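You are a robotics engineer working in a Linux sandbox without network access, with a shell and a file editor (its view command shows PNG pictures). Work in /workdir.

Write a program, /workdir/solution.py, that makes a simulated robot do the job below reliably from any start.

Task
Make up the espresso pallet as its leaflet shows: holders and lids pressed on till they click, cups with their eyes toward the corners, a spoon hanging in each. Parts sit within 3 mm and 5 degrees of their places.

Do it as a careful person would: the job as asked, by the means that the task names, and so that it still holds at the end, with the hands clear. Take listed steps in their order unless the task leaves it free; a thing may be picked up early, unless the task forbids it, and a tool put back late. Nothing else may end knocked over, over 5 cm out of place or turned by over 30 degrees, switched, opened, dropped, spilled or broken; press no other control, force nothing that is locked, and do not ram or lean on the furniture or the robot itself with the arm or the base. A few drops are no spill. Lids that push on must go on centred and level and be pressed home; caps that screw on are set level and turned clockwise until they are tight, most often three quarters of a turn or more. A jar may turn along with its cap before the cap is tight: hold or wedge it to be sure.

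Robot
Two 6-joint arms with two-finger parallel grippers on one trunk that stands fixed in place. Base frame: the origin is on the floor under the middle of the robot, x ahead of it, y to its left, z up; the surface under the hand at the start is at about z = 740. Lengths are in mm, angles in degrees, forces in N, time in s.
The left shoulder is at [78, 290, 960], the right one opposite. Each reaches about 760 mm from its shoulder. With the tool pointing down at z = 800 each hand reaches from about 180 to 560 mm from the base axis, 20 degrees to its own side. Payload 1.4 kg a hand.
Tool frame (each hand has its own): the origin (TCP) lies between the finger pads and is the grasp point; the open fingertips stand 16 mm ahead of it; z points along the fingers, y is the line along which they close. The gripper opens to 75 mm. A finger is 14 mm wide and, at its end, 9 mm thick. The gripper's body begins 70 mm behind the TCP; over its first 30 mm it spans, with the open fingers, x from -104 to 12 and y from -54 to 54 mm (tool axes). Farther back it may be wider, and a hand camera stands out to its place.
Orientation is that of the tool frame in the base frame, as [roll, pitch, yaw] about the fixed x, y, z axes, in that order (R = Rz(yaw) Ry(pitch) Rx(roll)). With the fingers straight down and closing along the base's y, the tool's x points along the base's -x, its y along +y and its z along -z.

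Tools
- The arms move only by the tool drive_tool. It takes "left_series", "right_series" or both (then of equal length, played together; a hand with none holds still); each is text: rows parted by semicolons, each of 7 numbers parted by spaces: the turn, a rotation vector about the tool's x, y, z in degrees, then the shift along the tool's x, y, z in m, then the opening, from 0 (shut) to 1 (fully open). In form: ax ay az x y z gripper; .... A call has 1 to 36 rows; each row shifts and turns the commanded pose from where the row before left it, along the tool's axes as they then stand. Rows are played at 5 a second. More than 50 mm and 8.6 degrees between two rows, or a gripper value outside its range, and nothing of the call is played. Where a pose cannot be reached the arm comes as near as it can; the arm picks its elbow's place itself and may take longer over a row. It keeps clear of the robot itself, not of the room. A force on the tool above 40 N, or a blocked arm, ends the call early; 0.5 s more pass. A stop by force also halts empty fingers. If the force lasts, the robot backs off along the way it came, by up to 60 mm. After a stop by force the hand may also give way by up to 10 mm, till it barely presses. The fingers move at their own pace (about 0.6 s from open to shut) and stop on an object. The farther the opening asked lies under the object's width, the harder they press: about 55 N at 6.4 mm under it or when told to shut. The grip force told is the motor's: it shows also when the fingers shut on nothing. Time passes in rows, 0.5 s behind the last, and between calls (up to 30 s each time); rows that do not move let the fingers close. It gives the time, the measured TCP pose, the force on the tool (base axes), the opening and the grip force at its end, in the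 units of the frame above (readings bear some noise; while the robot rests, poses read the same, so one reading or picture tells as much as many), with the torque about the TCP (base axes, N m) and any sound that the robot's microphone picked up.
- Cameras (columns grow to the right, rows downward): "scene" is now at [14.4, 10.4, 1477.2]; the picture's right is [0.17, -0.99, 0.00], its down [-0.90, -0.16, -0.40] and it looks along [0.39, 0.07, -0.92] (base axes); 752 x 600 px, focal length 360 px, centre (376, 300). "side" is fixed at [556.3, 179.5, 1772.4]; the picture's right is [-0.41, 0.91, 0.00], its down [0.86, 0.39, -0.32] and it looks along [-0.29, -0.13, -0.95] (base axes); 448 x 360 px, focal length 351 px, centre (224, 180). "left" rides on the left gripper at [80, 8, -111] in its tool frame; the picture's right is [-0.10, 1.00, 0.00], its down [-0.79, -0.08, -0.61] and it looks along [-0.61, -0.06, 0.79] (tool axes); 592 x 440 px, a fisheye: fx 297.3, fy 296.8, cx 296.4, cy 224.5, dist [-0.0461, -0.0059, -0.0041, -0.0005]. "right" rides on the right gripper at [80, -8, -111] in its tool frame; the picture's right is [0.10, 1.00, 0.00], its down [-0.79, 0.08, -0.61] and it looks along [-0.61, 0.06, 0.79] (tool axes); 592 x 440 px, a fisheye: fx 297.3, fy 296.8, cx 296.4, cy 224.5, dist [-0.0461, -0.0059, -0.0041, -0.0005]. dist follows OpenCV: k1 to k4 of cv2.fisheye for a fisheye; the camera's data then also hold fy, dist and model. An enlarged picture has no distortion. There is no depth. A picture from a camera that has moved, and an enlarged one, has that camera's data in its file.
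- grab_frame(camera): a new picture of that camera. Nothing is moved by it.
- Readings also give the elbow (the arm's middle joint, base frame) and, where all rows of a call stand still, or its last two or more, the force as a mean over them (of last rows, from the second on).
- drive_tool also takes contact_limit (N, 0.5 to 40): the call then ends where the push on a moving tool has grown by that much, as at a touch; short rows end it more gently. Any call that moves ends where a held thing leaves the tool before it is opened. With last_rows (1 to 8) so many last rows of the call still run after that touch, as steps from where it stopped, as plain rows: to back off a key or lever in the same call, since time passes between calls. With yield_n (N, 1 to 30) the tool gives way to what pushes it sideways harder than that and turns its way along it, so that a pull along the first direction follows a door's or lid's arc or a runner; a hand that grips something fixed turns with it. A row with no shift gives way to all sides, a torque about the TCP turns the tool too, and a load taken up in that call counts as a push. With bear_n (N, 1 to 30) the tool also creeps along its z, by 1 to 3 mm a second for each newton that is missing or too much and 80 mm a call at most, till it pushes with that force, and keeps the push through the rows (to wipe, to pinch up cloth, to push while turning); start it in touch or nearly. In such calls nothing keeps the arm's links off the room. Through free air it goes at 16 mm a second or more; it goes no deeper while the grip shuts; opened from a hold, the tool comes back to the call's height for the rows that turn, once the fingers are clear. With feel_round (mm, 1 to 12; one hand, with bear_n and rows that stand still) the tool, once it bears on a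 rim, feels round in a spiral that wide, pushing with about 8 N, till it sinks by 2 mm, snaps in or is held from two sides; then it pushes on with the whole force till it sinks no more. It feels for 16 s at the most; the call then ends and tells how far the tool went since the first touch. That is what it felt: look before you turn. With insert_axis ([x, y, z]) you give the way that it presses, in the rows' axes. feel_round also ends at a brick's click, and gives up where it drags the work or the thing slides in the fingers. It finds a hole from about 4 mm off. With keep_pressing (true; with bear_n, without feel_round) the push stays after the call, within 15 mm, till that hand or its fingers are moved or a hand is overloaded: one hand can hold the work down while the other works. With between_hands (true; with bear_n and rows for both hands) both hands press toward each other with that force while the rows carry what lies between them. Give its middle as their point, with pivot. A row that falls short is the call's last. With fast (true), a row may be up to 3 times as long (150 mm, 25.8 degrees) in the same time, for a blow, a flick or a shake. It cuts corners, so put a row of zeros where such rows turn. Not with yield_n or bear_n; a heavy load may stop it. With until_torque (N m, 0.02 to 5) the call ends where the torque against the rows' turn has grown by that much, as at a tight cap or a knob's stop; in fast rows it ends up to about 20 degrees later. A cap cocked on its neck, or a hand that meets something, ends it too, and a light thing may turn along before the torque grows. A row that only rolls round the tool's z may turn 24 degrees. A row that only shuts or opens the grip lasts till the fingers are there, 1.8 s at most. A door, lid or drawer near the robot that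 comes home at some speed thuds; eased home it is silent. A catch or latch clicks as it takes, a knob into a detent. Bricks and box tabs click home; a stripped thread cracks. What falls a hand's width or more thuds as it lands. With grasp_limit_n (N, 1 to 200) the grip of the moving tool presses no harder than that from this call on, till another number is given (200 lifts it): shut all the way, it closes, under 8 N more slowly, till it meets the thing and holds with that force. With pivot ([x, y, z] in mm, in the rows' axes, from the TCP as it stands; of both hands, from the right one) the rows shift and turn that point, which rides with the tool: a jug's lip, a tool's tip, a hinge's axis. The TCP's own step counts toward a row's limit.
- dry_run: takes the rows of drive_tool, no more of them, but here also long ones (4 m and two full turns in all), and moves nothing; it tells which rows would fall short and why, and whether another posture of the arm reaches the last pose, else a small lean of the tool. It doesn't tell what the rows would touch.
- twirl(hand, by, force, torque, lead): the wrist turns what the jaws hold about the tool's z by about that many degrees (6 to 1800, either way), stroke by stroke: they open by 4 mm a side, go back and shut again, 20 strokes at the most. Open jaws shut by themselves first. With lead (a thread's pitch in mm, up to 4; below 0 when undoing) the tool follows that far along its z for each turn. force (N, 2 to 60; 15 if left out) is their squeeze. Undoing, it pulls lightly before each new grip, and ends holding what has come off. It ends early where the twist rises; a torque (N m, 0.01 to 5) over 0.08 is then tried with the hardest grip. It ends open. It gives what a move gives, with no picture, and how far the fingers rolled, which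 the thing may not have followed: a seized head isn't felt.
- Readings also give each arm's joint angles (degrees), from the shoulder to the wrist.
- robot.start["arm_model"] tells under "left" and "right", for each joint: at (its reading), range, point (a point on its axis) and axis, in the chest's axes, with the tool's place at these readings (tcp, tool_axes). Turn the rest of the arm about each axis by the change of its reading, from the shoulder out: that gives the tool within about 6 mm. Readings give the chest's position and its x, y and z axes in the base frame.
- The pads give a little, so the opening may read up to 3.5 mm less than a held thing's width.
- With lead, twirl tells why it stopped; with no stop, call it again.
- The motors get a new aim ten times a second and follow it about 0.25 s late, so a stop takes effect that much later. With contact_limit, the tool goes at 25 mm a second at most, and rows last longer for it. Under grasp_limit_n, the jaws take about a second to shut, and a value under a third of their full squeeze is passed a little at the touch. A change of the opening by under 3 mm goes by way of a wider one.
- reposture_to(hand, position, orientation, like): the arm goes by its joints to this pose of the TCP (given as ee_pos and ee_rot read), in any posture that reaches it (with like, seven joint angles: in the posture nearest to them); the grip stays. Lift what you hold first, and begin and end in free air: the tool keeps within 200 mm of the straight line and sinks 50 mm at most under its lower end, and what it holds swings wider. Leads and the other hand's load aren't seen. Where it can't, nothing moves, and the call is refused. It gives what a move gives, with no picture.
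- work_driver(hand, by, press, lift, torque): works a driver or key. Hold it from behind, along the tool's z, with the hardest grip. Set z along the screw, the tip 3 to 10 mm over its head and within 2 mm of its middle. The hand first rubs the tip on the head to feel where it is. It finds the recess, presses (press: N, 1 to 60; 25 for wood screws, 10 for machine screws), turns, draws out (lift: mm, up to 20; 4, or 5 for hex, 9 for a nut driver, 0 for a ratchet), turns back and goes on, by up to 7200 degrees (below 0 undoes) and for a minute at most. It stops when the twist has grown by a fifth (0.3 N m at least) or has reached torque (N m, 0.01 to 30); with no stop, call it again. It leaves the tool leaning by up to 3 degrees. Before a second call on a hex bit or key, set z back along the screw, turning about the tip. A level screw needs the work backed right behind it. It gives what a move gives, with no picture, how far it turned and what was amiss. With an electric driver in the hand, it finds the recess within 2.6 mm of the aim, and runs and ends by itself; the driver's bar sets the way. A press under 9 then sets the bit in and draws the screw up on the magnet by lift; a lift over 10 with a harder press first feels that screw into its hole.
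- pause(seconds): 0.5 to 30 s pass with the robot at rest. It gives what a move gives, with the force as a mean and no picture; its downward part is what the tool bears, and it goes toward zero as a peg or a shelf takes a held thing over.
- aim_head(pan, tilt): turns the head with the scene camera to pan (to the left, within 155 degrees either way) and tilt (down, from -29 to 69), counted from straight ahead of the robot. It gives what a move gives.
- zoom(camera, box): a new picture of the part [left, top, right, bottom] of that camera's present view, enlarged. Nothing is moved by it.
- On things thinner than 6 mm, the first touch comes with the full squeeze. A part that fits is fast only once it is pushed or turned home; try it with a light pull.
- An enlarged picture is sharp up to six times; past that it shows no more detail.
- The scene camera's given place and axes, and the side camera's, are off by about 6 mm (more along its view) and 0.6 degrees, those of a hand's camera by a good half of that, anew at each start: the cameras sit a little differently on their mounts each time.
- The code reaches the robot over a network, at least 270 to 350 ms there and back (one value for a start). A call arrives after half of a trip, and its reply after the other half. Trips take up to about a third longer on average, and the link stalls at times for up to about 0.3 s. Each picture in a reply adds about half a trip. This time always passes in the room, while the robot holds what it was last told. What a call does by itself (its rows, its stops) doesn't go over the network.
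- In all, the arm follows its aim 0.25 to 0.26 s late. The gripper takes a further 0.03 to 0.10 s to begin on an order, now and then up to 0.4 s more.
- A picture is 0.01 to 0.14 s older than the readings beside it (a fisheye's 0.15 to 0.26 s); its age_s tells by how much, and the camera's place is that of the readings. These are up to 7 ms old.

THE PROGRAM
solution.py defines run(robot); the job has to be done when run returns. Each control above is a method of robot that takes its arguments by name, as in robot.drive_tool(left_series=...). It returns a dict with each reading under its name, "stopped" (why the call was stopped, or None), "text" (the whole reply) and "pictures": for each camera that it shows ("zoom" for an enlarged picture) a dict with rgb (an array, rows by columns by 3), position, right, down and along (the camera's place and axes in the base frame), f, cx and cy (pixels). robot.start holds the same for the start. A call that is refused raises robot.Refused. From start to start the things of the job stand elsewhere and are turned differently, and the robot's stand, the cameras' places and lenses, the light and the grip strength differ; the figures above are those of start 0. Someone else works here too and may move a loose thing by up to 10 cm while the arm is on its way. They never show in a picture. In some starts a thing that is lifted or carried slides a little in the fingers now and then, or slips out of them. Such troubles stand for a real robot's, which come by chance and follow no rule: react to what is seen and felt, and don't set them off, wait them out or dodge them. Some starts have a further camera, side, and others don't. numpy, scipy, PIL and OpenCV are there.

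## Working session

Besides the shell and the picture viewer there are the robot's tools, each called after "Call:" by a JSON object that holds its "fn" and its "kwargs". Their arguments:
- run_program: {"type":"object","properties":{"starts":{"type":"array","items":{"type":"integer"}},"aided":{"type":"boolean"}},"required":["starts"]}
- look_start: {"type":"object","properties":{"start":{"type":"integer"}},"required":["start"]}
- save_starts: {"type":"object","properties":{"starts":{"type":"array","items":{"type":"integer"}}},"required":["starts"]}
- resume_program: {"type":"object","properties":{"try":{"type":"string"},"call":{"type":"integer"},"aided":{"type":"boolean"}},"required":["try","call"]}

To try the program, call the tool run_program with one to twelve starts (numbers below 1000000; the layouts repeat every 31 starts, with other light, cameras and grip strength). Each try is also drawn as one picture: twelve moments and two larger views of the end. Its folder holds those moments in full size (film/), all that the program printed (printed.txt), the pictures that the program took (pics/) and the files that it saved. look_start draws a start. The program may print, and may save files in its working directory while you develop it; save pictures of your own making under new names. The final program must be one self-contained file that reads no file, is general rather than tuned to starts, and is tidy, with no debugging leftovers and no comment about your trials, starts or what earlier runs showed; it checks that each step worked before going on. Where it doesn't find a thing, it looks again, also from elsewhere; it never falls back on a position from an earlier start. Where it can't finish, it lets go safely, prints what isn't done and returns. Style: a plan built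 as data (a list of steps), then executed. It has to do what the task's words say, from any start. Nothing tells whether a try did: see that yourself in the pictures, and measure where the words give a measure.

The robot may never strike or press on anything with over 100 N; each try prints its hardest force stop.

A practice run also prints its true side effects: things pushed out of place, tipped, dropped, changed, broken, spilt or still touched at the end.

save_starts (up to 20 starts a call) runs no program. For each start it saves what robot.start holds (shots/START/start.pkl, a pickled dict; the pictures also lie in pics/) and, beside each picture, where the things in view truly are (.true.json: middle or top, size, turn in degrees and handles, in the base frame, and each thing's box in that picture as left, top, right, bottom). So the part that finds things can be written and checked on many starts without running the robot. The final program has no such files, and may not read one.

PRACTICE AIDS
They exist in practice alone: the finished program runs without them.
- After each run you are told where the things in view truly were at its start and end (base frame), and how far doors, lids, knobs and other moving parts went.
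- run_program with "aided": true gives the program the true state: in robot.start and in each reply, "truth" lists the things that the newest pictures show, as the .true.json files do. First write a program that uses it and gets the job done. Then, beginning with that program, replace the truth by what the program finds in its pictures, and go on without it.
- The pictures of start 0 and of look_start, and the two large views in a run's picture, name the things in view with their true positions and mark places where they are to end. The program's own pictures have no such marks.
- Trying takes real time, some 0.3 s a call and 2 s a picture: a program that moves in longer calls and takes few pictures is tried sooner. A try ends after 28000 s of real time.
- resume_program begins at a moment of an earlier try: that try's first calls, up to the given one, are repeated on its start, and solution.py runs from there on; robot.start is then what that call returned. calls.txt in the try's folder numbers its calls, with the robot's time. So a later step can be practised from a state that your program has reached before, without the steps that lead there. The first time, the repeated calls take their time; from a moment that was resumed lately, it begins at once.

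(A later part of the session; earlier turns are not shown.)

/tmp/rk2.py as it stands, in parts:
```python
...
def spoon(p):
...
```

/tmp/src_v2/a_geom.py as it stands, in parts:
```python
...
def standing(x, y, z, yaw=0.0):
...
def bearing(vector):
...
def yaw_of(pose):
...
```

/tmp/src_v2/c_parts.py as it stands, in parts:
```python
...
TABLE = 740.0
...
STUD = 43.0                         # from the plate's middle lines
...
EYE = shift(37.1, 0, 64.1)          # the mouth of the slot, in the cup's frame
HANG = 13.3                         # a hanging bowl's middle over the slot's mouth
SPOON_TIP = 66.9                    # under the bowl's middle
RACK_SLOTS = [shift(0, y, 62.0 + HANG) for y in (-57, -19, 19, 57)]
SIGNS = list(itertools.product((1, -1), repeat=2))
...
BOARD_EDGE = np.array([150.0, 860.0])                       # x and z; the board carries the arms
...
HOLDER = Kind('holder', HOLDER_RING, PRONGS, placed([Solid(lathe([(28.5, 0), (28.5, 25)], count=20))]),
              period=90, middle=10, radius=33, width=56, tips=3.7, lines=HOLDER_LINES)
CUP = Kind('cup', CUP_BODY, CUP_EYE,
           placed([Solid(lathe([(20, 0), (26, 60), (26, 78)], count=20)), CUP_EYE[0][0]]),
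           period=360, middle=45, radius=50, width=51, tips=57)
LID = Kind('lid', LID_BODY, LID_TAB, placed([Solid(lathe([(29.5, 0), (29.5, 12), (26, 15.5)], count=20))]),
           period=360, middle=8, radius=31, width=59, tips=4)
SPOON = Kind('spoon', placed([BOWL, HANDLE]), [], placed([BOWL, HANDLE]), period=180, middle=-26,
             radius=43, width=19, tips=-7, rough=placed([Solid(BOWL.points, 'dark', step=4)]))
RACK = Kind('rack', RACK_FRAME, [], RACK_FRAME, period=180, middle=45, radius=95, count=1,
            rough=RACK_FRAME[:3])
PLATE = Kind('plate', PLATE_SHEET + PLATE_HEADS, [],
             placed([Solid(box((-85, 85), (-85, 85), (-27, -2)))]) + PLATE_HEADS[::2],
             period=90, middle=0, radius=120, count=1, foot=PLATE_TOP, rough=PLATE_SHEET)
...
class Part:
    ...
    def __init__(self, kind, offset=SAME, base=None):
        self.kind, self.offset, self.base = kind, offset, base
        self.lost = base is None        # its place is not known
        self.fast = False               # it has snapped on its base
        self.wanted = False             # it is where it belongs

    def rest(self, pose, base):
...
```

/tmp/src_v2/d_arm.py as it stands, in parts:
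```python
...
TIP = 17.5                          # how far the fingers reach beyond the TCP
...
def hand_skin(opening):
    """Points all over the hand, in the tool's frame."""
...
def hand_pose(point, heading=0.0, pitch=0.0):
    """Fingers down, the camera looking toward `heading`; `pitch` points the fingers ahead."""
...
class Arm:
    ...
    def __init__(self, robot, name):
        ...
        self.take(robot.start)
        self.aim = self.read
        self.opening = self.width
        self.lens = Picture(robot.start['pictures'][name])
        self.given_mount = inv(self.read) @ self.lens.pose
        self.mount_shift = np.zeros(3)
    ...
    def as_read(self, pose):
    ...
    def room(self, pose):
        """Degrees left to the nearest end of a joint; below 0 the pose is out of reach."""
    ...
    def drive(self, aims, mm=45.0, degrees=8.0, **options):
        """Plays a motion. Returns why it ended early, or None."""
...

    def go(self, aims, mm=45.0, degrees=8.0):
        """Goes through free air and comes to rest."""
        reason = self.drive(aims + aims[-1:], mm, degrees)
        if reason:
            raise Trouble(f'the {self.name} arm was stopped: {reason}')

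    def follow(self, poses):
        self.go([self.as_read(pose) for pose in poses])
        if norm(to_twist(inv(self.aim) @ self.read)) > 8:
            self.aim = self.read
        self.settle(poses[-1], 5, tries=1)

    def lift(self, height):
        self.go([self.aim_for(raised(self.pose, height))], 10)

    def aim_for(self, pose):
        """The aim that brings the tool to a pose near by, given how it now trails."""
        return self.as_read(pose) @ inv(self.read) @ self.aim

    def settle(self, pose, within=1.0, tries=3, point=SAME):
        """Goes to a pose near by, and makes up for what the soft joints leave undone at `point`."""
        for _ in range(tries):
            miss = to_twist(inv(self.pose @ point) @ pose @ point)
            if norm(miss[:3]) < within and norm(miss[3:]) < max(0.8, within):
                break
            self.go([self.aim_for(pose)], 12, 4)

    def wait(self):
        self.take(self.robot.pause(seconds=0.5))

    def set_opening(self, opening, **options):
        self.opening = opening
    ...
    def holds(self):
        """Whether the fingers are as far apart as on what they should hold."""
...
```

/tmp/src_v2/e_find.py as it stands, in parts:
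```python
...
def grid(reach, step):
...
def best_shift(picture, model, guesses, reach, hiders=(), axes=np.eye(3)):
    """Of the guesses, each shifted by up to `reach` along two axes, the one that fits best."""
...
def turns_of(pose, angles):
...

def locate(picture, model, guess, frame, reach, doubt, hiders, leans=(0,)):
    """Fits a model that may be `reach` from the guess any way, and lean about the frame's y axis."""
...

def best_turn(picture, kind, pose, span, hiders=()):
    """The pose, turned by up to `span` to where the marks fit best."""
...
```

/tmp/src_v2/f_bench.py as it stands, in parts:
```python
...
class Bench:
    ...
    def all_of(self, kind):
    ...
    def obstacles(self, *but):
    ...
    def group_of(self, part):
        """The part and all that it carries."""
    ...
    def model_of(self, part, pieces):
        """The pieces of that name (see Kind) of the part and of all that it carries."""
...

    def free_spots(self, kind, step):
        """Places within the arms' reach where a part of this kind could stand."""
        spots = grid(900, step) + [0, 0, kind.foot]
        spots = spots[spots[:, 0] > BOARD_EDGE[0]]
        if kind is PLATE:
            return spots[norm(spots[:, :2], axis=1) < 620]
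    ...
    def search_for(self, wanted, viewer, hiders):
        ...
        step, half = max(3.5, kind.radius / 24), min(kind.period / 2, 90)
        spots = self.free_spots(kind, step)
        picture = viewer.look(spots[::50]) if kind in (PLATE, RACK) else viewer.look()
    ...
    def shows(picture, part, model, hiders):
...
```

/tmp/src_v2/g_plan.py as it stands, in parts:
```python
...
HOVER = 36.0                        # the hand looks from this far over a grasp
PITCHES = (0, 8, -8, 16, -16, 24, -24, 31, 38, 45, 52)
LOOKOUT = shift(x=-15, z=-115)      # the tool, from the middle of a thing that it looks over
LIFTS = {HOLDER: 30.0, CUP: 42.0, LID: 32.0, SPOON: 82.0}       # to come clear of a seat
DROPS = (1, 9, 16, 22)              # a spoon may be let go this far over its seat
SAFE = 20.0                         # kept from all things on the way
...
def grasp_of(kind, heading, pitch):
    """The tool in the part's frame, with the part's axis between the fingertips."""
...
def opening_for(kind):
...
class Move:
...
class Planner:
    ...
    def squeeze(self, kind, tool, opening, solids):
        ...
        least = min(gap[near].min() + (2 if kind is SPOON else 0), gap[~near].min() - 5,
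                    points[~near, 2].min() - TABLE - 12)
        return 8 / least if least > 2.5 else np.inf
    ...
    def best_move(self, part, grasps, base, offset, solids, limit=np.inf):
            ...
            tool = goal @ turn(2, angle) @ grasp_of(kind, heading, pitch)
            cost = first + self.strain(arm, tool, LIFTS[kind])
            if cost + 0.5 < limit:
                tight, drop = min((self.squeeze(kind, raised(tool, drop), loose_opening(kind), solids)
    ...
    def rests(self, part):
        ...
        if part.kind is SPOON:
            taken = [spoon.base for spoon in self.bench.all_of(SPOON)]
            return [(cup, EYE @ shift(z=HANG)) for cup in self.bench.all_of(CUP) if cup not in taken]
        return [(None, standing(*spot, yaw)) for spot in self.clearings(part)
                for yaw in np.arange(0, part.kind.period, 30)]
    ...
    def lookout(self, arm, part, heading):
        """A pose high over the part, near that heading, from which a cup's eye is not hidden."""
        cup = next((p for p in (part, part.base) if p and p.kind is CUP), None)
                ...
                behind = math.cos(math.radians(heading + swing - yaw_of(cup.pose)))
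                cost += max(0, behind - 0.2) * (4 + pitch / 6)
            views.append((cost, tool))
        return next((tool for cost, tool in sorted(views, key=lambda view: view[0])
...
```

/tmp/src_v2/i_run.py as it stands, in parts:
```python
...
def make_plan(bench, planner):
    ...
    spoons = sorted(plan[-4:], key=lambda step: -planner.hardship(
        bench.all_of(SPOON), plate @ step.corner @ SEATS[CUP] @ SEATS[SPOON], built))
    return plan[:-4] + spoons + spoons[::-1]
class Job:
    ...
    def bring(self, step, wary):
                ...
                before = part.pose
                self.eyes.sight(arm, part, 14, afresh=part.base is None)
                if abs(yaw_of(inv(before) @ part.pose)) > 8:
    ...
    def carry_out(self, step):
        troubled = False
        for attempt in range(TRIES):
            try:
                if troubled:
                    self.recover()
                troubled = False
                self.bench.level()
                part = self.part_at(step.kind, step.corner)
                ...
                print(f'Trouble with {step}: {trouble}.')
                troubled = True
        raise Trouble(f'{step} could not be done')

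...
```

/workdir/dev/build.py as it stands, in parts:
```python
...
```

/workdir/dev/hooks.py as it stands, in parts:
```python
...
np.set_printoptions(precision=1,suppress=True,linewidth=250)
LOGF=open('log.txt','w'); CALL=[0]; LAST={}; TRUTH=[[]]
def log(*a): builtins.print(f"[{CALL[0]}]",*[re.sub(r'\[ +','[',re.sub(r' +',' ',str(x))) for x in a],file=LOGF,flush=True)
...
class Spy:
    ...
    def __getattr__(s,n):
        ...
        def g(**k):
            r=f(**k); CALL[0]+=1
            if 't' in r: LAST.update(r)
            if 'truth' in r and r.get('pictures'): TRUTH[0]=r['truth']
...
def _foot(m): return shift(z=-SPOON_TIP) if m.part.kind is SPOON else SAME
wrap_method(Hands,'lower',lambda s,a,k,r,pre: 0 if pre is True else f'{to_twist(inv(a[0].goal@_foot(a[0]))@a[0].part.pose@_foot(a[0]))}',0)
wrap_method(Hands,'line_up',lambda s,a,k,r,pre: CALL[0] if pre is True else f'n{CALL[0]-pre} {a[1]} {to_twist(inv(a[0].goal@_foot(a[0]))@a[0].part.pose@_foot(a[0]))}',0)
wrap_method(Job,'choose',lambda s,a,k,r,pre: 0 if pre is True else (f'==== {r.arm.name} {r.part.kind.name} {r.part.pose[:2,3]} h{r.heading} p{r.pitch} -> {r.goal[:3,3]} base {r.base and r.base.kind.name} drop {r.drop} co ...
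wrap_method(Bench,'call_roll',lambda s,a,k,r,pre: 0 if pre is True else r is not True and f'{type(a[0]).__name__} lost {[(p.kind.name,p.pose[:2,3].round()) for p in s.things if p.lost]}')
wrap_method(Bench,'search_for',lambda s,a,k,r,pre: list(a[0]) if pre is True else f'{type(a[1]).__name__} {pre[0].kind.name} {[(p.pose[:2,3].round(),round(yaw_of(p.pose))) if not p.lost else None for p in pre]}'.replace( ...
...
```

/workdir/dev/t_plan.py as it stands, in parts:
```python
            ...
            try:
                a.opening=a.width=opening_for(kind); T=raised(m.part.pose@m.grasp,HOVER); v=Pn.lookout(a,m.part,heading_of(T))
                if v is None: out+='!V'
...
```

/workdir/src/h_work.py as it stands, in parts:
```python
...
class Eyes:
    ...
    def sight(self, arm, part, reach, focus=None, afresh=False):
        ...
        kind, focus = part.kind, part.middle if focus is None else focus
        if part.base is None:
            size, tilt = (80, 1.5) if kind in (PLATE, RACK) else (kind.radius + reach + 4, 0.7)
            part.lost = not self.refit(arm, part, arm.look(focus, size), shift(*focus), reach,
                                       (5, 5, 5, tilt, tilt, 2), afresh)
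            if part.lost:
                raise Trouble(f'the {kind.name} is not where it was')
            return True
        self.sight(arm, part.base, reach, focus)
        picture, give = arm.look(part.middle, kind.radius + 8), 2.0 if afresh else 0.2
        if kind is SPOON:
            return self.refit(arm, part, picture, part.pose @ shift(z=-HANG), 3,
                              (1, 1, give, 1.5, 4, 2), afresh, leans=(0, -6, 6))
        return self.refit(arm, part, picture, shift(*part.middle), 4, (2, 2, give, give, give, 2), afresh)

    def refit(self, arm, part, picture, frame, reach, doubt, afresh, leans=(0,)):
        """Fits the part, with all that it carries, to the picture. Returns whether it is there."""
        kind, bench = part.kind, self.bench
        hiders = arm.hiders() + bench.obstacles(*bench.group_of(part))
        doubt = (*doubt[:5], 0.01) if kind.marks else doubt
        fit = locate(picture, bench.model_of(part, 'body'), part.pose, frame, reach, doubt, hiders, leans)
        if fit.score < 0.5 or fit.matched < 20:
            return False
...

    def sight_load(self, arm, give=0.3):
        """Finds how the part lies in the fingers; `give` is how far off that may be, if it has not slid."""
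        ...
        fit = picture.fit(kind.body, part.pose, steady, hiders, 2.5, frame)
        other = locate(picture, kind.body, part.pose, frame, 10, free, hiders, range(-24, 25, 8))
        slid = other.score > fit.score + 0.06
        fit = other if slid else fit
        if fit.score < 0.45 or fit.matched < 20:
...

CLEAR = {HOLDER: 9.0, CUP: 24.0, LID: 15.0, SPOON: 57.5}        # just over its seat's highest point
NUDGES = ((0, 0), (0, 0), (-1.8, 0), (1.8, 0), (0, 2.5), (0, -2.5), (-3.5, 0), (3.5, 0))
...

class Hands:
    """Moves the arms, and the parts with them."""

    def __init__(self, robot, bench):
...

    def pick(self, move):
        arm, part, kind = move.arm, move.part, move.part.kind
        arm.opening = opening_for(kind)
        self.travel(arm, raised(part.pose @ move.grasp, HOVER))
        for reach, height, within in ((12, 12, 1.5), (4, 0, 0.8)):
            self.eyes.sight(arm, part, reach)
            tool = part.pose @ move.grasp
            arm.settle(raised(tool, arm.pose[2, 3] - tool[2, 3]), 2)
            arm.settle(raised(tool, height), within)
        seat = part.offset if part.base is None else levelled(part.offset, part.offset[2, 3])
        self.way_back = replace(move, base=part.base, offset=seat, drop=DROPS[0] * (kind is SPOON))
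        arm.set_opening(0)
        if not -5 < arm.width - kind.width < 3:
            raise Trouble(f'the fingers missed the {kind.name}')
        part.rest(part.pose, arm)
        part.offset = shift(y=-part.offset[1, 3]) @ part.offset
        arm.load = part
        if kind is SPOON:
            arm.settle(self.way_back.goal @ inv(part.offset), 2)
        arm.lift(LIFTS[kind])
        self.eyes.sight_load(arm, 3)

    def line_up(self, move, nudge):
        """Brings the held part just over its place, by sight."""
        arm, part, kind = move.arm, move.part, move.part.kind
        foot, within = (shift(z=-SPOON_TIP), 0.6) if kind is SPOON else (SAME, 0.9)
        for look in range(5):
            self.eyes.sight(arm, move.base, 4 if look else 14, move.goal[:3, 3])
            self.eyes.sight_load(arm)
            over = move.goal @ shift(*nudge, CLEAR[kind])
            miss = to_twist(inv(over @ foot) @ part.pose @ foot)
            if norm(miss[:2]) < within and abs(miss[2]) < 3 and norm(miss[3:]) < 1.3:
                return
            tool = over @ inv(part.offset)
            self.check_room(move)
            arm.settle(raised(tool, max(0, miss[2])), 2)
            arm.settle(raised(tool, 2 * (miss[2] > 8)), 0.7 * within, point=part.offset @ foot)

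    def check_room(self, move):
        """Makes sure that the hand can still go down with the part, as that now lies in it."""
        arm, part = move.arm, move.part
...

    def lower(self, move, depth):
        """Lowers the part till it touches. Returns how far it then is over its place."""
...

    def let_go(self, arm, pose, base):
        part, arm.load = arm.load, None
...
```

```bash
cd /workdir && cat > /tmp/ed.py <<'E'
import re
def sub(f,a,b,n=1):
    p='/workdir/'+(f if '/' in f else 'src/'+f); s=open(p).read()
    assert s.count(a)>=1, (f,a[:60])
    assert n!=1 or s.count(a)==1,(f,'many',a[:60])
    open(p,'w').write(s.replace(a,b))
def cut(f,start,end,new):
    p='/workdir/'+(f if '/' in f else 'src/'+f); s=open(p).read()
    i=s.index(start); j=s.index(end,i+1) if end else len(s)
    open(p,'w').write(s[:i]+new+s[j:])
E
cat > /tmp/e1.py <<'E'
exec(open('/tmp/ed.py').read())
# parts
sub('c_parts.py',"""        self.lost = base is None        # its place is not known
""","""        self.seat = offset              # where it was meant to sit on its base
        self.lost = base is None        # its place is not known
""")
# arm
sub('d_arm.py',"""        self.aim = self.read
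        self.opening = self.width
""","""        self.aim = self.read
        self.trail = SAME                   # from the reading to the aim, in free air
        self.opening = self.width
""")
cut('d_arm.py',"    def go(self","    def wait(self",'''    def go(self, aims, mm=45.0, degrees=8.0):
        """Goes through free air, comes to rest, and notes how far the soft joints trail."""
        near = norm(to_twist(inv(self.aim) @ aims[-1])) < 45
        reason = self.drive(aims + aims[-1:], mm, degrees)
        if reason:
            raise Trouble(f'the {self.name} arm was stopped: {reason}')
        self.trail = between(self.trail, inv(self.read) @ self.aim, 0.5 if near else 1)

    def follow(self, poses):
        self.go([self.as_read(pose) for pose in poses])
        if norm(to_twist(self.trail)) > 8:
            self.aim, self.trail = self.read, SAME
        self.settle(poses[-1], 5, tries=1)

    def aim_for(self, pose):
        return self.as_read(pose) @ self.trail

    def step_to(self, pose):
        self.go([self.aim_for(pose)], 11, 4)

    def lift(self, height):
        self.step_to(raised(self.pose, height))

    def settle(self, pose, within, tries=2):
        """Goes to a pose near by, unless it is there."""
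        for _ in range(tries):
            miss = to_twist(inv(self.pose) @ pose)
            if max(norm(miss[:3]), norm(miss[3:])) > within:
                self.step_to(pose)

''')
# find
cut('e_find.py',"def locate(","def best_turn",'''def leans(angles):
    return [turn(1, angle) for angle in angles]


def locate(picture, model, guess, frame, reach, doubt, hiders, variants=(SAME,)):
    """Fits a model that may be `reach` from the guess any way, and turned in `frame` as the variants are."""
    view = unit(frame[:3, 3] - picture.pose[:3, 3])
    across = unit(np.cross(view, picture.pose[:3, 1]))
    fits = []
    for variant in variants:
        guesses = [shift(*depth * reach * view) @ frame @ variant @ inv(frame) @ guess
                   for depth in ((0, -0.5, 0.5) if reach > 10 else (0,))]
        pose = best_shift(picture, model, guesses, reach, hiders, np.array([across, np.cross(view, across), view]))
        for width in (5, 2.5) if reach > 10 else (2.5,):
            fit = picture.fit(model, pose, doubt, hiders, width, pose @ inv(guess) @ frame)
            pose = fit.pose
        fits.append(fit)
    return max(fits, key=lambda fit: fit.matched / (fit.matched + 6) * fit.score)


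''')
# bench
sub('f_bench.py','''    def free_spots(self, kind, step):
        """Places within the arms' reach where a part of this kind could stand."""
        spots = grid(900, step) + [0, 0, kind.foot]
        spots = spots[spots[:, 0] > BOARD_EDGE[0]]
''','''    def free_spots(self, part, step):
        """Places within the arms' reach where a lost part could stand."""
        kind = part.kind
        spots = grid(900, step) + [0, 0, kind.foot]
        spots = spots[spots[:, 0] > BOARD_EDGE[0]]
        if kind.count == 1 and part.offset is not SAME:
            spots = spots[norm(spots[:, :2] - part.pose[:2, 3], axis=1) < 150]
''')
sub('f_bench.py',"self.free_spots(kind, step)","self.free_spots(wanted[0], step)")
# planner
sub('g_plan.py',"""            cost = first + self.strain(arm, tool, LIFTS[kind])
""","""            hidden = kind is SPOON and base.kind is CUP and (heading + angle) % 360 == 0
            cost = first + hidden + self.strain(arm, tool, LIFTS[kind])
""")
cut('g_plan.py',"            taken = [spoon.base","        return [(None, standing",'''            slots = [(cup, EYE @ shift(z=HANG)) for cup in self.bench.all_of(CUP)]
            slots = [(rack, slot) for rack in self.bench.all_of(RACK) for slot in RACK_SLOTS] + slots
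            return [(base, slot) for base, slot in slots
                    if all(apart(base.pose @ slot, spoon.pose) > 15 for spoon in self.bench.all_of(SPOON))]
''')
sub('g_plan.py',"""                cost += max(0, behind - 0.2) * (4 + pitch / 6)
""","""                cost += 6 * abs(behind + 0.2) if part.kind is SPOON else max(0, behind - 0.2) * (4 + pitch / 6)
""")
sub('g_plan.py','''"""A pose high over the part, near that heading, from which a cup's eye is not hidden."""''','''"""A pose high over the part, near that heading, that shows a cup's eye and how a spoon leans in it."""''')
sub('i_run.py',"plate @ step.corner @ SEATS[CUP] @ SEATS[SPOON], built))","plate @ step.corner @ SEATS[CUP] @ SEATS[SPOON], built))")
sub('g_plan.py',"hidden = kind is SPOON and base.kind is CUP and (heading + angle) % 360 == 0","hidden = kind is SPOON and (heading + angle) % 360 == 0 and base in self.bench.all_of(CUP)")
# eyes
cut('h_work.py',"        if part.base is None:\n            size, tilt","        \"\"\"Fits the part, with all",'''        if part.base is None:
            size, tilt = (80, 1.5) if kind in (PLATE, RACK) else (kind.radius + reach + 4, 0.7)
            turns = turns_of(SAME, (0, -3.5, 3.5) if kind is RACK and reach > 10 else (0,))
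            part.lost = not self.refit(arm, part, arm.look(focus, size), shift(*focus), reach,
                                       (5, 5, 5, tilt, tilt, 2), afresh, turns)
            if part.lost:
                raise Trouble(f'the {kind.name} is not where it was')
            return True
        self.sight(arm, part.base, reach, focus)
        picture, give = arm.look(part.middle, kind.radius + 8), 2.0 if afresh else 0.2
        if kind is not SPOON:
            return self.refit(arm, part, picture, shift(*part.middle), 4, (2, 2, give, give, give, 2), afresh)
        if afresh:
            part.offset = part.seat
        mouth = part.pose @ shift(z=-HANG)
        if afresh:
            return self.refit(arm, part, picture, mouth, 5, (1, 1, 2, 1.5, 2, 2), True, leans((0, -4, 4, -8, 8)))
        return self.refit(arm, part, picture, mouth, 1, (0.4, 0.7, 0.6, 0.7, 0.3, 1), False)

    def refit(self, arm, part, picture, frame, reach, doubt, afresh, variants=(SAME,)):
''')
sub('h_work.py',"part.pose, frame, reach, doubt, hiders, leans)","part.pose, frame, reach, doubt, hiders, variants)")
sub('h_work.py',"""        other = locate(picture, kind.body, part.pose, frame, 10, free, hiders, range(-24, 25, 8))
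        slid = other.score > fit.score + 0.06
""","""        other = fit if fit.score > 0.95 else locate(picture, kind.body, part.pose, frame, 10, free, hiders,
                                                    leans(range(-25, 26, 5)))
        slid = other.score > fit.score + 0.05 and other.matched > fit.matched
""")
sub('h_work.py','''    def sight_load(self''','''    def stays(self, arm, part, focus):
        """Whether the part still stands where it did."""
        hiders = arm.hiders() + self.bench.obstacles(*self.bench.group_of(part))
        return self.bench.shows(arm.look(focus, 80), part, self.bench.model_of(part, 'body'), hiders)

    def sight_load(self''')
cut('h_work.py',"CLEAR = {","\n\nclass Hands",'''CLEAR = {HOLDER: 9.0, CUP: 24.0, LID: 15.0, SPOON: 60.0}        # just over its seat's highest point
THREADED = 46.0                     # a spoon this far over its seat has its tip in the slot
NUDGES = ((0, 0), (0, 0), (-1.7, 0), (1.7, 0), (-3.2, 0), (3.2, 0))
TOUCH, PRESS = 7.0, 28.0            # N: for a touch, and the most for a snap
''')
cut('h_work.py',"    def pick(self","    def check_room",'''    def pick(self, move):
        arm, part, kind, base = move.arm, move.part, move.part.kind, move.part.base
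        arm.opening = opening_for(kind)
        self.travel(arm, raised(part.pose @ move.grasp, HOVER))
        for reach, height, within in ((12, 12, 2), (4, 0, 1.3)):
            if not self.eyes.sight(arm, part, reach) and height:
                raise Trouble(f'the {kind.name} is not to be seen')
            tool = part.pose @ move.grasp
            arm.settle(raised(tool, arm.pose[2, 3] - tool[2, 3]), 2.5, tries=1)
            arm.settle(raised(tool, height), within)
        self.way_back = replace(move, base=base, offset=part.seat if base else part.offset, drop=0)
        arm.set_opening(0)
        if not -5 < arm.width - kind.width < 3:
            raise Trouble(f'the fingers missed the {kind.name}')
        start, tool = part.pose, arm.pose
        part.rest(start, arm)
        part.offset = shift(y=-part.offset[1, 3]) @ part.offset
        arm.load = part
        arm.step_to(shift(*start[:3, 2] * LIFTS[kind]) @ tool)
        if base and not self.eyes.stays(arm, base, start[:3, 3]):
            arm.drive([arm.aim_for(tool)], 5, contact_limit=20)
            self.let_go(arm, start, base)
            raise Trouble(f'the {kind.name} does not come out of the {base.kind.name}')
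        self.eyes.sight_load(arm, 1 if kind is SPOON else 3)

    def line_up(self, move, nudge):
        """Brings the held part just over its place, by sight."""
        arm, part, kind = move.arm, move.part, move.part.kind
        foot = shift(z=-SPOON_TIP) if kind is SPOON else SAME
        for look in range(4):
            if not self.eyes.sight(arm, move.base, 4 if look else 14, move.goal[:3, 3]):
                raise Trouble(f'the {move.base.kind.name} is not as it was')
            self.eyes.sight_load(arm)
            self.check_room(move)
            over = move.goal @ shift(*nudge, CLEAR[kind])
            miss = to_twist(inv(over @ foot) @ part.pose @ foot)
            tool = over @ inv(part.offset)
            if miss[2] > 3:
                arm.settle(raised(tool, miss[2]), 2.5, tries=1)
            arm.step_to(raised(tool, 2 * (miss[2] > 8)))
            if norm(miss[:2]) < 1.6 and abs(miss[2]) < 4.5 and norm(miss[3:]) < 1.3:
                return

''')
cut('h_work.py',"    def lower(self","    def let_go",'''    def lower(self, move, end, step=2.0, force=TOUCH):
        """Lowers the part step by step till it bears, snaps or is `end` over its place. Returns its height.

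        Only the upward force counts: that along a stretched arm is mostly the joints' friction.
        """
        arm, part = move.arm, move.part
        for _ in range(30):
            height = part.pose[2, 3] - move.goal[2, 3]
            if not arm.holds():
                raise Trouble(f'the {part.kind.name} has left the fingers')
            if 'snap' in arm.heard or height < end + 0.7 or arm.push > (force if height < 8.5 else TOUCH):
                break
            arm.drive([raised(arm.aim, -min(step, height - end))], 4)
        if arm.push > TOUCH / 2:
            arm.drive([arm.aim_for(arm.pose)], 2)
        return height

    def touch_down(self, move, depth):
        """Goes down in one run, to `depth` under the part's place at the most, till something is felt."""
        arm = move.arm
        arm.drive([raised(arm.aim, move.goal[2, 3] - depth - move.part.pose[2, 3])], 3, contact_limit=TOUCH)

    def thread(self, move):
        """Feels a spoon's tip into its slot, looks whether it went in, and lowers it on."""
        arm, part, base = move.arm, move.part, move.base
        if self.lower(move, THREADED, 1.6) > THREADED + 2.5:
            return False
        before = base.offset
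        seen = self.eyes.sight(arm, base, 4, move.goal[:3, 3])
        if not seen or (base.kind is CUP and apart(before, base.offset) > 2.5):
            base.offset = before
            return False
        self.eyes.sight_load(arm)
        x, y, _ = apply(inv(move.goal) @ part.pose, [0, 0, -SPOON_TIP])
        return abs(x) < 5 and abs(y) < 5.5 and self.lower(move, move.drop + 1, 8) < max(move.drop + 4, 20)

    def seat(self, move):
        """Takes the part down into its place. Returns whether it went home."""
        arm, kind = move.arm, move.part.kind
        arm.heard = ''
        if kind is SPOON:
            return self.thread(move)
        self.touch_down(move, 5)
        if kind is CUP:
            return self.lower(move, 1) < 5
        self.lower(move, -5, force=PRESS)
        return 'snap' in arm.heard

    def set_down(self, move):
        arm, part, kind = move.arm, move.part, move.part.kind
        self.travel(arm, raised(move.goal, LIFTS[kind]) @ inv(part.offset))
        if move.base is None:
            self.eyes.sight_load(arm)
            arm.settle(raised(move.goal, 20) @ inv(part.offset), 2)
            arm.heard = ''
            self.touch_down(move, 15)
            self.lower(move, -15)
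            return self.let_go(arm, levelled(part.pose, TABLE), None)
        for nudge in NUDGES if kind is SPOON else [(0, 0)] * 3:
            self.line_up(move, nudge)
            if self.seat(move):
                self.let_go(arm, move.goal, move.base)
                part.seat, part.fast = move.offset, arm.heard.rfind('snap') > arm.heard.rfind('pop')
                return None
            arm.lift(move.goal[2, 3] + CLEAR[kind] + 3 - part.pose[2, 3])
        raise Trouble(f'the {kind.name} does not go home')

''')
sub('g_plan.py',"DROPS = (1, 9, 16, 22) ","DROPS = (0, 8, 15, 21) ")
# job
sub('i_run.py',"self.eyes.sight(arm, part, 14, afresh=part.base is None)","self.eyes.sight(arm, part, 14, afresh=part.base is None or (kind is SPOON and part.handled))")
sub('c_parts.py',"        self.wanted = False ","        self.handled = False            # it has been in a hand\n        self.wanted = False ")
sub('h_work.py',"        arm.load = part\n","        arm.load, part.handled = part, True\n")
sub('i_run.py',"""        troubled = False
        for attempt in range(TRIES):
            try:
                if troubled:
                    self.recover()
                troubled = False
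""","""        troubles, troubled = [], False
        for attempt in range(TRIES):
            try:
                if troubled:
                    self.recover()
                troubled = False
""")
sub('i_run.py',"""                troubled = True
        raise""","""                troubles.append(str(trouble))
                troubled = True
                if troubles[-3:] == troubles[-1:] * 3:
                    break
        raise""")
# hooks
sub('dev/hooks.py',"            r=f(**k); CALL[0]+=1\n","            if LAST.get('t',0)>TMAX or time.process_time()>900: raise RuntimeError('dev limit')\n            r=f(**k); CALL[0]+=1\n")
sub('dev/hooks.py',"LOGF=open(","TMAX=2300; LOGF=open(")
sub('dev/hooks.py',"""f'{to_twist(inv(a[0].goal@_foot(a[0]))@a[0].part.pose@_foot(a[0]))}',0)
wrap_method(Hands,'line_up'""","""f'{to_twist(inv(a[0].goal@_foot(a[0]))@a[0].part.pose@_foot(a[0]))}',0)
wrap_method(Hands,'seat',lambda s,a,k,r,pre: CALL[0] if pre is True else f'{a[0].part.kind.name} {r} n{CALL[0]-pre}',0)
wrap_method(Eyes,'stays',lambda s,a,k,r,pre: 0 if pre is True else f'{a[1].kind.name} {r}',1)
wrap_method(Hands,'line_up'""")
E
python3 /tmp/e1.py && python3 dev/build.py && python3 -m pyflakes solution.py 2>/dev/null | head; sed -i 's/a.opening=a.width=opening_for(kind); T/a.opening=a.width=opening_for(kind); T/' dev/t_plan.py && time python3 dev/t_plan.py 4 5 11
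```

```text
4 0s
  holder: l315/8(2); l315/8(3); l270/24(4); r45/31(4); 4s
  cup: l210/8(2); l150/8(2); l210/8(3); l135/-8(5); 3s
  lid: l180/16(3); l45/16(4); l255/16(4); l30/24(5); 5s
  spoon: l0/45/15(9); r0/38/15(7) l0/16(7); l0/52/8(9); r0/45/8(7); 3s
5 1s
  holder: r0/8(2); l285/0(3); r255/0(3); r60/-8(4); 5s
  cup: l165/8(3); l210/16(3); r165/45(5); l30/38(8); 2s
  lid: r240/8(3); r300/31(4); r30/45(11); NONE 2s
  spoon: r0/38/8(8); r0/38(7); r0/8/15(6); r0/8/15(6); 1s
11 0s
  holder: l255/8(3); r30/8(3); l270/24(4); r300/16(4); 3s
  cup: l180/8(2); l150/8(3); l330/8(6); l15/16(6); 2s
  lid: l240/8(3); l0/38(7); l330/31(4); r90/45(6); 3s
  spoon: r0/24/15(6) l180/8/15(6); r0/31/15(6) l180/24/8(9); r0/45/15(9); r0/31/15(6); 2s
real	0m41.169s
user	0m37.655s
sys	0m0.841s
```

```bash
cd /workdir && cat > /tmp/c.py <<'E'
exec(open('/workdir/dev/t_eye.py').read())
J,B,Pn=setup(5)
for p in B.parts: print(p.kind.name,p.pose[:2,3].round(),round(yaw_of(p.pose)),end='; ')
print()
for (i,j),h,c in zip(SIGNS,B.all_of(HOLDER),B.all_of(CUP)):
    k=standing(i*STUD,j*STUD,0,bearing([i,j]))
    for p,b,o in ((h,B.plate,k@SEATS[HOLDER]),(c,B.plate,k@SEATS[CUP])): p.base,p.offset,p.lost=b,o,False
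for l in B.all_of(LID):
    g=Pn.grasps(LID,l.pose,B.obstacles(l)); print('lid',l.pose[:2,3].round(),len(g),[(round(c,1),a.name[0],h,p) for c,a,h,p in g[:5]])
    for c in B.all_of(CUP):
        m=Pn.best_move(l,g,c,SEATS[LID],B.obstacles(l)); print('    ',c.pose[:2,3].round(),m and (m.arm.name[0],m.heading,m.pitch,round(m.cost,1)))
print([s[:2] for s in Pn.clearings(l)])
E
python3 /tmp/c.py
```

```text
plate [442.  -3.] -45; holder [ 350. -120.] 36; holder [246. -49.] 18; holder [ 240. -212.] -34; holder [ 293. -340.] 40; cup [492. 138.] 148; cup [625. 177.] -71; cup [588.  69.] -120; cup [563. 232.] 152; lid [709.  82.] 125; lid [668. -15.] 5; lid [ 615. -104.] 83; lid [ 527. -165.] 38; leaflet [ 636. -217.] -42; rack [ 453. -282.] -62; spoon [ 403. -309.] -62; spoon [ 436. -291.] -62; spoon [ 470. -273.] -62; spoon [ 503. -255.] -62; 
lid [709.  82.] 0 []
     [503.  -3.] None
     [442. -64.] None
     [442.  58.] None
     [381.  -3.] None
lid [668. -15.] 1 [(np.float64(5.3), 'r', 30, 45)]
     [503.  -3.] ('r', 30, 45, np.float64(6.5))
     [442. -64.] ('r', 30, 45, np.float64(11.0))
     [442.  58.] ('r', 30, 45, np.float64(9.1))
     [381.  -3.] None
lid [ 615. -104.] 10 [(np.float64(3.0), 'r', 300, 31), (np.float64(3.2), 'r', 315, 31), (np.float64(3.4), 'r', 300, 38), (np.float64(3.7), 'r', 315, 38), (np.float64(3.8), 'r', 330, 31)]
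     [503.  -3.] ('r', 330, 31, np.float64(6.0))
     [442. -64.] None
     [442.  58.] ('r', 300, 31, np.float64(4.3))
     [381.  -3.] ('r', 300, 31, np.float64(4.7))
lid [ 527. -165.] 38 [(np.float64(1.4), 'r', 0, 8), (np.float64(1.5), 'r', 30, 8), (np.float64(1.5), 'r', 15, 8), (np.float64(1.6), 'r', 345, 8), (np.float64(1.7), 'r', 315, 8)]
     [503.  -3.] ('r', 60, 24, np.float64(4.6))
     [442. -64.] ('r', 30, 8, np.float64(3.5))
     [442.  58.] ('r', 315, 24, np.float64(4.0))
     [381.  -3.] ('r', 240, 8, np.float64(3.5))
[array([ 375., -175.]), array([275., -75.]), array([ 325., -125.]), array([500., 175.]), array([ 300., -200.]), array([550., 125.])]
```

```bash
cd /workdir && cat > /tmp/c.py <<'E'
exec(open('/workdir/dev/t_eye.py').read())
for n in range(12):
    J,B,Pn=setup(n)
    far=sorted([(round(np.hypot(t['centre'][0]-60,abs(t['centre'][1])-300)),t['name'][-4:],t['centre'][:2]) for t in truth(n) if t['name'][-3:] in('lid','cup','der')])[::-1][:2]
    far2=max([(round(np.hypot(p.pose[0,3]-60,abs(p.pose[1,3])-300)),p.kind.name,p.pose[:2,3].round()) for p in B.parts if p.kind in (LID,CUP,HOLDER)],key=lambda t:t[0])
    print(n,far,far2)
s=pickle.load(open('/workdir/shots/5/start.pkl','rb'))
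print([(j['range']) for j in s['arm_model']['left']['joints']] if 'joints' in s['arm_model']['left'] else s['arm_model']['left'])
a=J.arms[0]
for p in (31,38,45,48,52,56):
    best=max(x for x in range(500,760,2) if any(a.room(hand_pose((60+x,300,740+4),0,p)@shift(x=-1-8*math.sin(math.radians(p)),z=-TIP))>r for r in (2,)))
    T=standing(600,300,740)@grasp_of(LID,0,p); pts=apply(T,hand_skin(75)); far=hand_skin(75)[:,2]<-25
    print(p,best,pts[far,2].min()-740,pts[~far,2].min()-740)
E
python3 /tmp/c.py
```

```text
0 [(458, ' lid', [517.0, 325.0]), (440, ' lid', [463.0, 123.0])] (468, 'lid', array([438.,  23.]))
1 [(624, 'lder', [678.0, -211.0]), (569, ' lid', [629.0, 284.0])] (623, 'holder', array([ 677., -213.]))
2 [(569, ' lid', [612.0, 162.0]), (524, ' lid', [583.0, 262.0])] (573, 'lid', array([616., 160.]))
3 [(475, ' lid', [518.0, 173.0]), (468, ' lid', [525.0, 354.0])] (480, 'lid', array([491.,  88.]))
4 [(533, ' lid', [577.0, 429.0]), (532, ' lid', [585.0, 214.0])] (558, 'lid', array([575.,  84.]))
5 [(685, ' lid', [709.0, 80.0]), (672, ' lid', [669.0, -17.0])] (684, 'lid', array([709.,  82.]))
6 [(609, ' lid', [665.0, 366.0]), (524, ' lid', [567.0, 167.0])] (610, 'lid', array([666., 369.]))
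7 [(489, ' lid', [545.0, 234.0]), (480, ' lid', [538.0, 348.0])] (491, 'lid', array([546., 234.]))
8 [(562, ' lid', [566.0, 55.0]), (512, ' lid', [572.0, 303.0])] (584, 'lid', array([ 636., -205.]))
9 [(509, ' lid', [565.0, 362.0]), (501, ' lid', [541.0, 160.0])] (511, 'lid', array([567., 364.]))
10 [(612, ' lid', [672.0, 306.0]), (550, ' lid', [551.0, 53.0])] (618, 'lid', array([678., 307.]))
11 [(581, ' lid', [636.0, 375.0]), (572, ' lid', [616.0, 167.0])] (615, 'lid', array([617.,  40.]))
{'at': [-25.75, 5.18, 0.0, 92.95, 81.77, 90.41, -25.63], 'range': [[-148.0, 173.0], [-88.0, 118.0], [0.0, 0.0], [2.0, 175.0], [-88.0, 88.0], [2.0, 178.0], [-118.0, 118.0]], 'point': [[60.0, 300.0, -40.9], [78.0, 308.7, 0.0], [78.0, 308.7, 0.0], [99.5, 319.0, 262.9], [325.6, 428.1, 287.7], [361.3, 445.3, 213.7], [325.7, 428.4, 178.4]], 'axis': [[0.0, 0.0, -1.0], [-0.4345, 0.9007, 0.0], [0.0, 0.0, 0.0], [-0.4345, 0.9007, 0.0], [-0.4345, 0.9007, 0.0], [0.9007, 0.4345, 0.0018], [0.0015, -0.0072, 1.0]], 'slides': [False, False, False, False, False, False, False], 'tcp': [281.5, 429.3, 47.4], 'tool_axes': [[-1.0, -0.0021, 0.0015], [-0.0021, 1.0, 0.0072], [-0.0015, 0.0072, -1.0]]}
31 622 43.67395478056471 3.0748051389718967
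38 652 35.52104689472412 3.389648688591251
45 680 18.253048327204965 3.816284877979683
48 690 10.79309995253891 4.021173635662649
52 704 0.8322004247954737 4.3052906235589035
56 716 -9.107898765355685 4.593287402712917
```

```bash
cd /workdir && cat > /tmp/e2.py <<'E'
exec(open('/tmp/ed.py').read())
sub('g_plan.py',"31, 38, 45, 52)","31, 38, 45, 49, 53)")
sub('g_plan.py',"points[~near, 2].min() - TABLE - 12)","points[~near, 2].min() - TABLE - 5)")
E
python3 /tmp/e2.py; (python3 dev/t_plan.py 0 1 2 3 5 > /tmp/p1.txt & python3 dev/t_plan.py 6 7 8 9 10 > /tmp/p2.txt; wait); cat /tmp/p1.txt /tmp/p2.txt | grep -E '^[0-9]|lid|spoon|NONE|!'; for d in runs/008_*; do echo $d $(tail -1 $d/calls.txt) $(stat -c %y $d/solution.py | cut -c12-19) $(stat -c %y $d/calls.txt | cut -c12-19) $(ls $d/pics | wc -l); done
```

```text
0 1s
  lid: l225/0(3); l105/8(3); l225/8(3); l45/8(3); 6s
  spoon: NONE r0/8/21(10); r0/16(6); r0/8/15(6); 3s
1 0s
  lid: l165/16(4); l210/16(4); l345/24(4); l105/38(5) l195/0(4); 5s
  spoon: l0/49/21(12); r0/16(5) l180/8/15(6); r0/45/15(9); r0/16(5); 2s
2 0s
  lid: l60/16(3); l270/16(4); l90/38(6); l210/24(5); 5s
  spoon: l0/45/15(10); l0/53/8(9); r0/45/15(9); r0/31/15(7); 2s
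3 1s
  lid: l135/8(3); l135/8(3); l255/8(3); l45/8(3); 5s
  spoon: l0/38/8(8); r0/38/8(8); r0/38/8(8); r0/24/15(6); 2s
5 1s
  lid: r240/8(3); r300/31(4); r45/49(7); l225/49(7) l315/24(4); 9s
  spoon: r0/38/8(8); r0/38/8(8); r0/8/15(6); r0/8/15(6); 2s
6 1s
  lid: l30/8(3); l195/16(3); l75/24(4); l30/45(6) l315/8(3); 8s
  spoon: l0/38/8(8); l0/45/8(8); r0/45/15(8); r0/24/15(6); 3s
7 1s
  lid: l45/8(3); l210/0(3); l45/8(3); l240/8(3); 4s
  spoon: l0/38/8(8); r0/38/8(8); r0/38/8(8); r0/16(5); 1s
8 1s
  lid: l135/0(3); l60/8(4); r15/31(5); l165/24(4) r195/0(4); 11s
  spoon: l0/38/8(8); l0/45/8(8); r0/38/8(8); r0/16(5); 2s
9 1s
  lid: l30/8(3); l135/8(3); l45/8(3); l315/8(3); 5s
  spoon: r0/31/8(8); r0/16(7); l0/31/8(7); r0/16(5); 3s
10 0s
  lid: r90/0(3); l255/24(4); l90/24(5); l255/38(5); 5s
  spoon: r0/31/15(7) l180/16(8); r0/38/8(9); r0/45/15(8); r0/45/8(8); 3s
runs/008_start0 523 198.1 s dry_run 08:03:02 00:00:00 50
runs/008_start1 23 15.7 s zoom 08:02:16 00:00:00 50
runs/008_start10 23 16.4 s zoom 08:02:20 00:00:00 50
runs/008_start11 23 15.7 s zoom 08:02:57 00:00:00 50
runs/008_start2 23 14.6 s zoom 08:03:35 00:00:00 50
runs/008_start3 23 16.4 s zoom 08:03:04 00:00:00 50
runs/008_start4 23 17.7 s zoom 08:03:42 00:00:00 50
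runs/008_start5 23 17.4 s zoom 08:02:20 00:00:00 50
runs/008_start6 23 16.3 s zoom 08:03:01 00:00:00 50
runs/008_start7 23 14.6 s zoom 08:03:40 00:00:00 50
runs/008_start8 23 17.4 s zoom 08:03:38 00:00:00 50
runs/008_start9 23 16.5 s zoom 08:02:20 00:00:00 50
```

```bash
cd /workdir && sed -i 's/DROPS = (0, 8, 15, 21) /DROPS = (0, 8, 15, 22, 29) /; s/DROPS = (0, 8, 15, 22, 29)     /DROPS = (0, 8, 15, 22, 29) /' src/g_plan.py && grep -n "^DROPS" src/g_plan.py && python3 dev/t_plan.py 0 | grep spoon; python3 dev/build.py dev/hooks.py; cat > dev/sm.sh <<'E'
#!/bin/bash
# summary of runs
for d in "$@"; do echo "## $d"; grep -E '====|>>>>|!!|SLID|END|seat .*False|stays .*False' /workdir/runs/$d/log.txt | sed -E 's/choose ====/==/; s/inspect >>>>/>>/; s/ base [a-z]+//; s/ cpu[0-9]+//; s/ fast (True|False)//; s/Trouble with the//' | grep -vE '>> (holder|lid) None|== .*(holder|cup|lid) .*cost [2-5]\.' | cut -c1-175; done
E
chmod +x dev/sm.sh
```

```text
7:DROPS = (0, 8, 15, 22, 29)          # a spoon may be let go this far over its seat
  spoon: r0/16/29(11); r0/8/29(9); r0/16(6); r0/16(6); 2s
```

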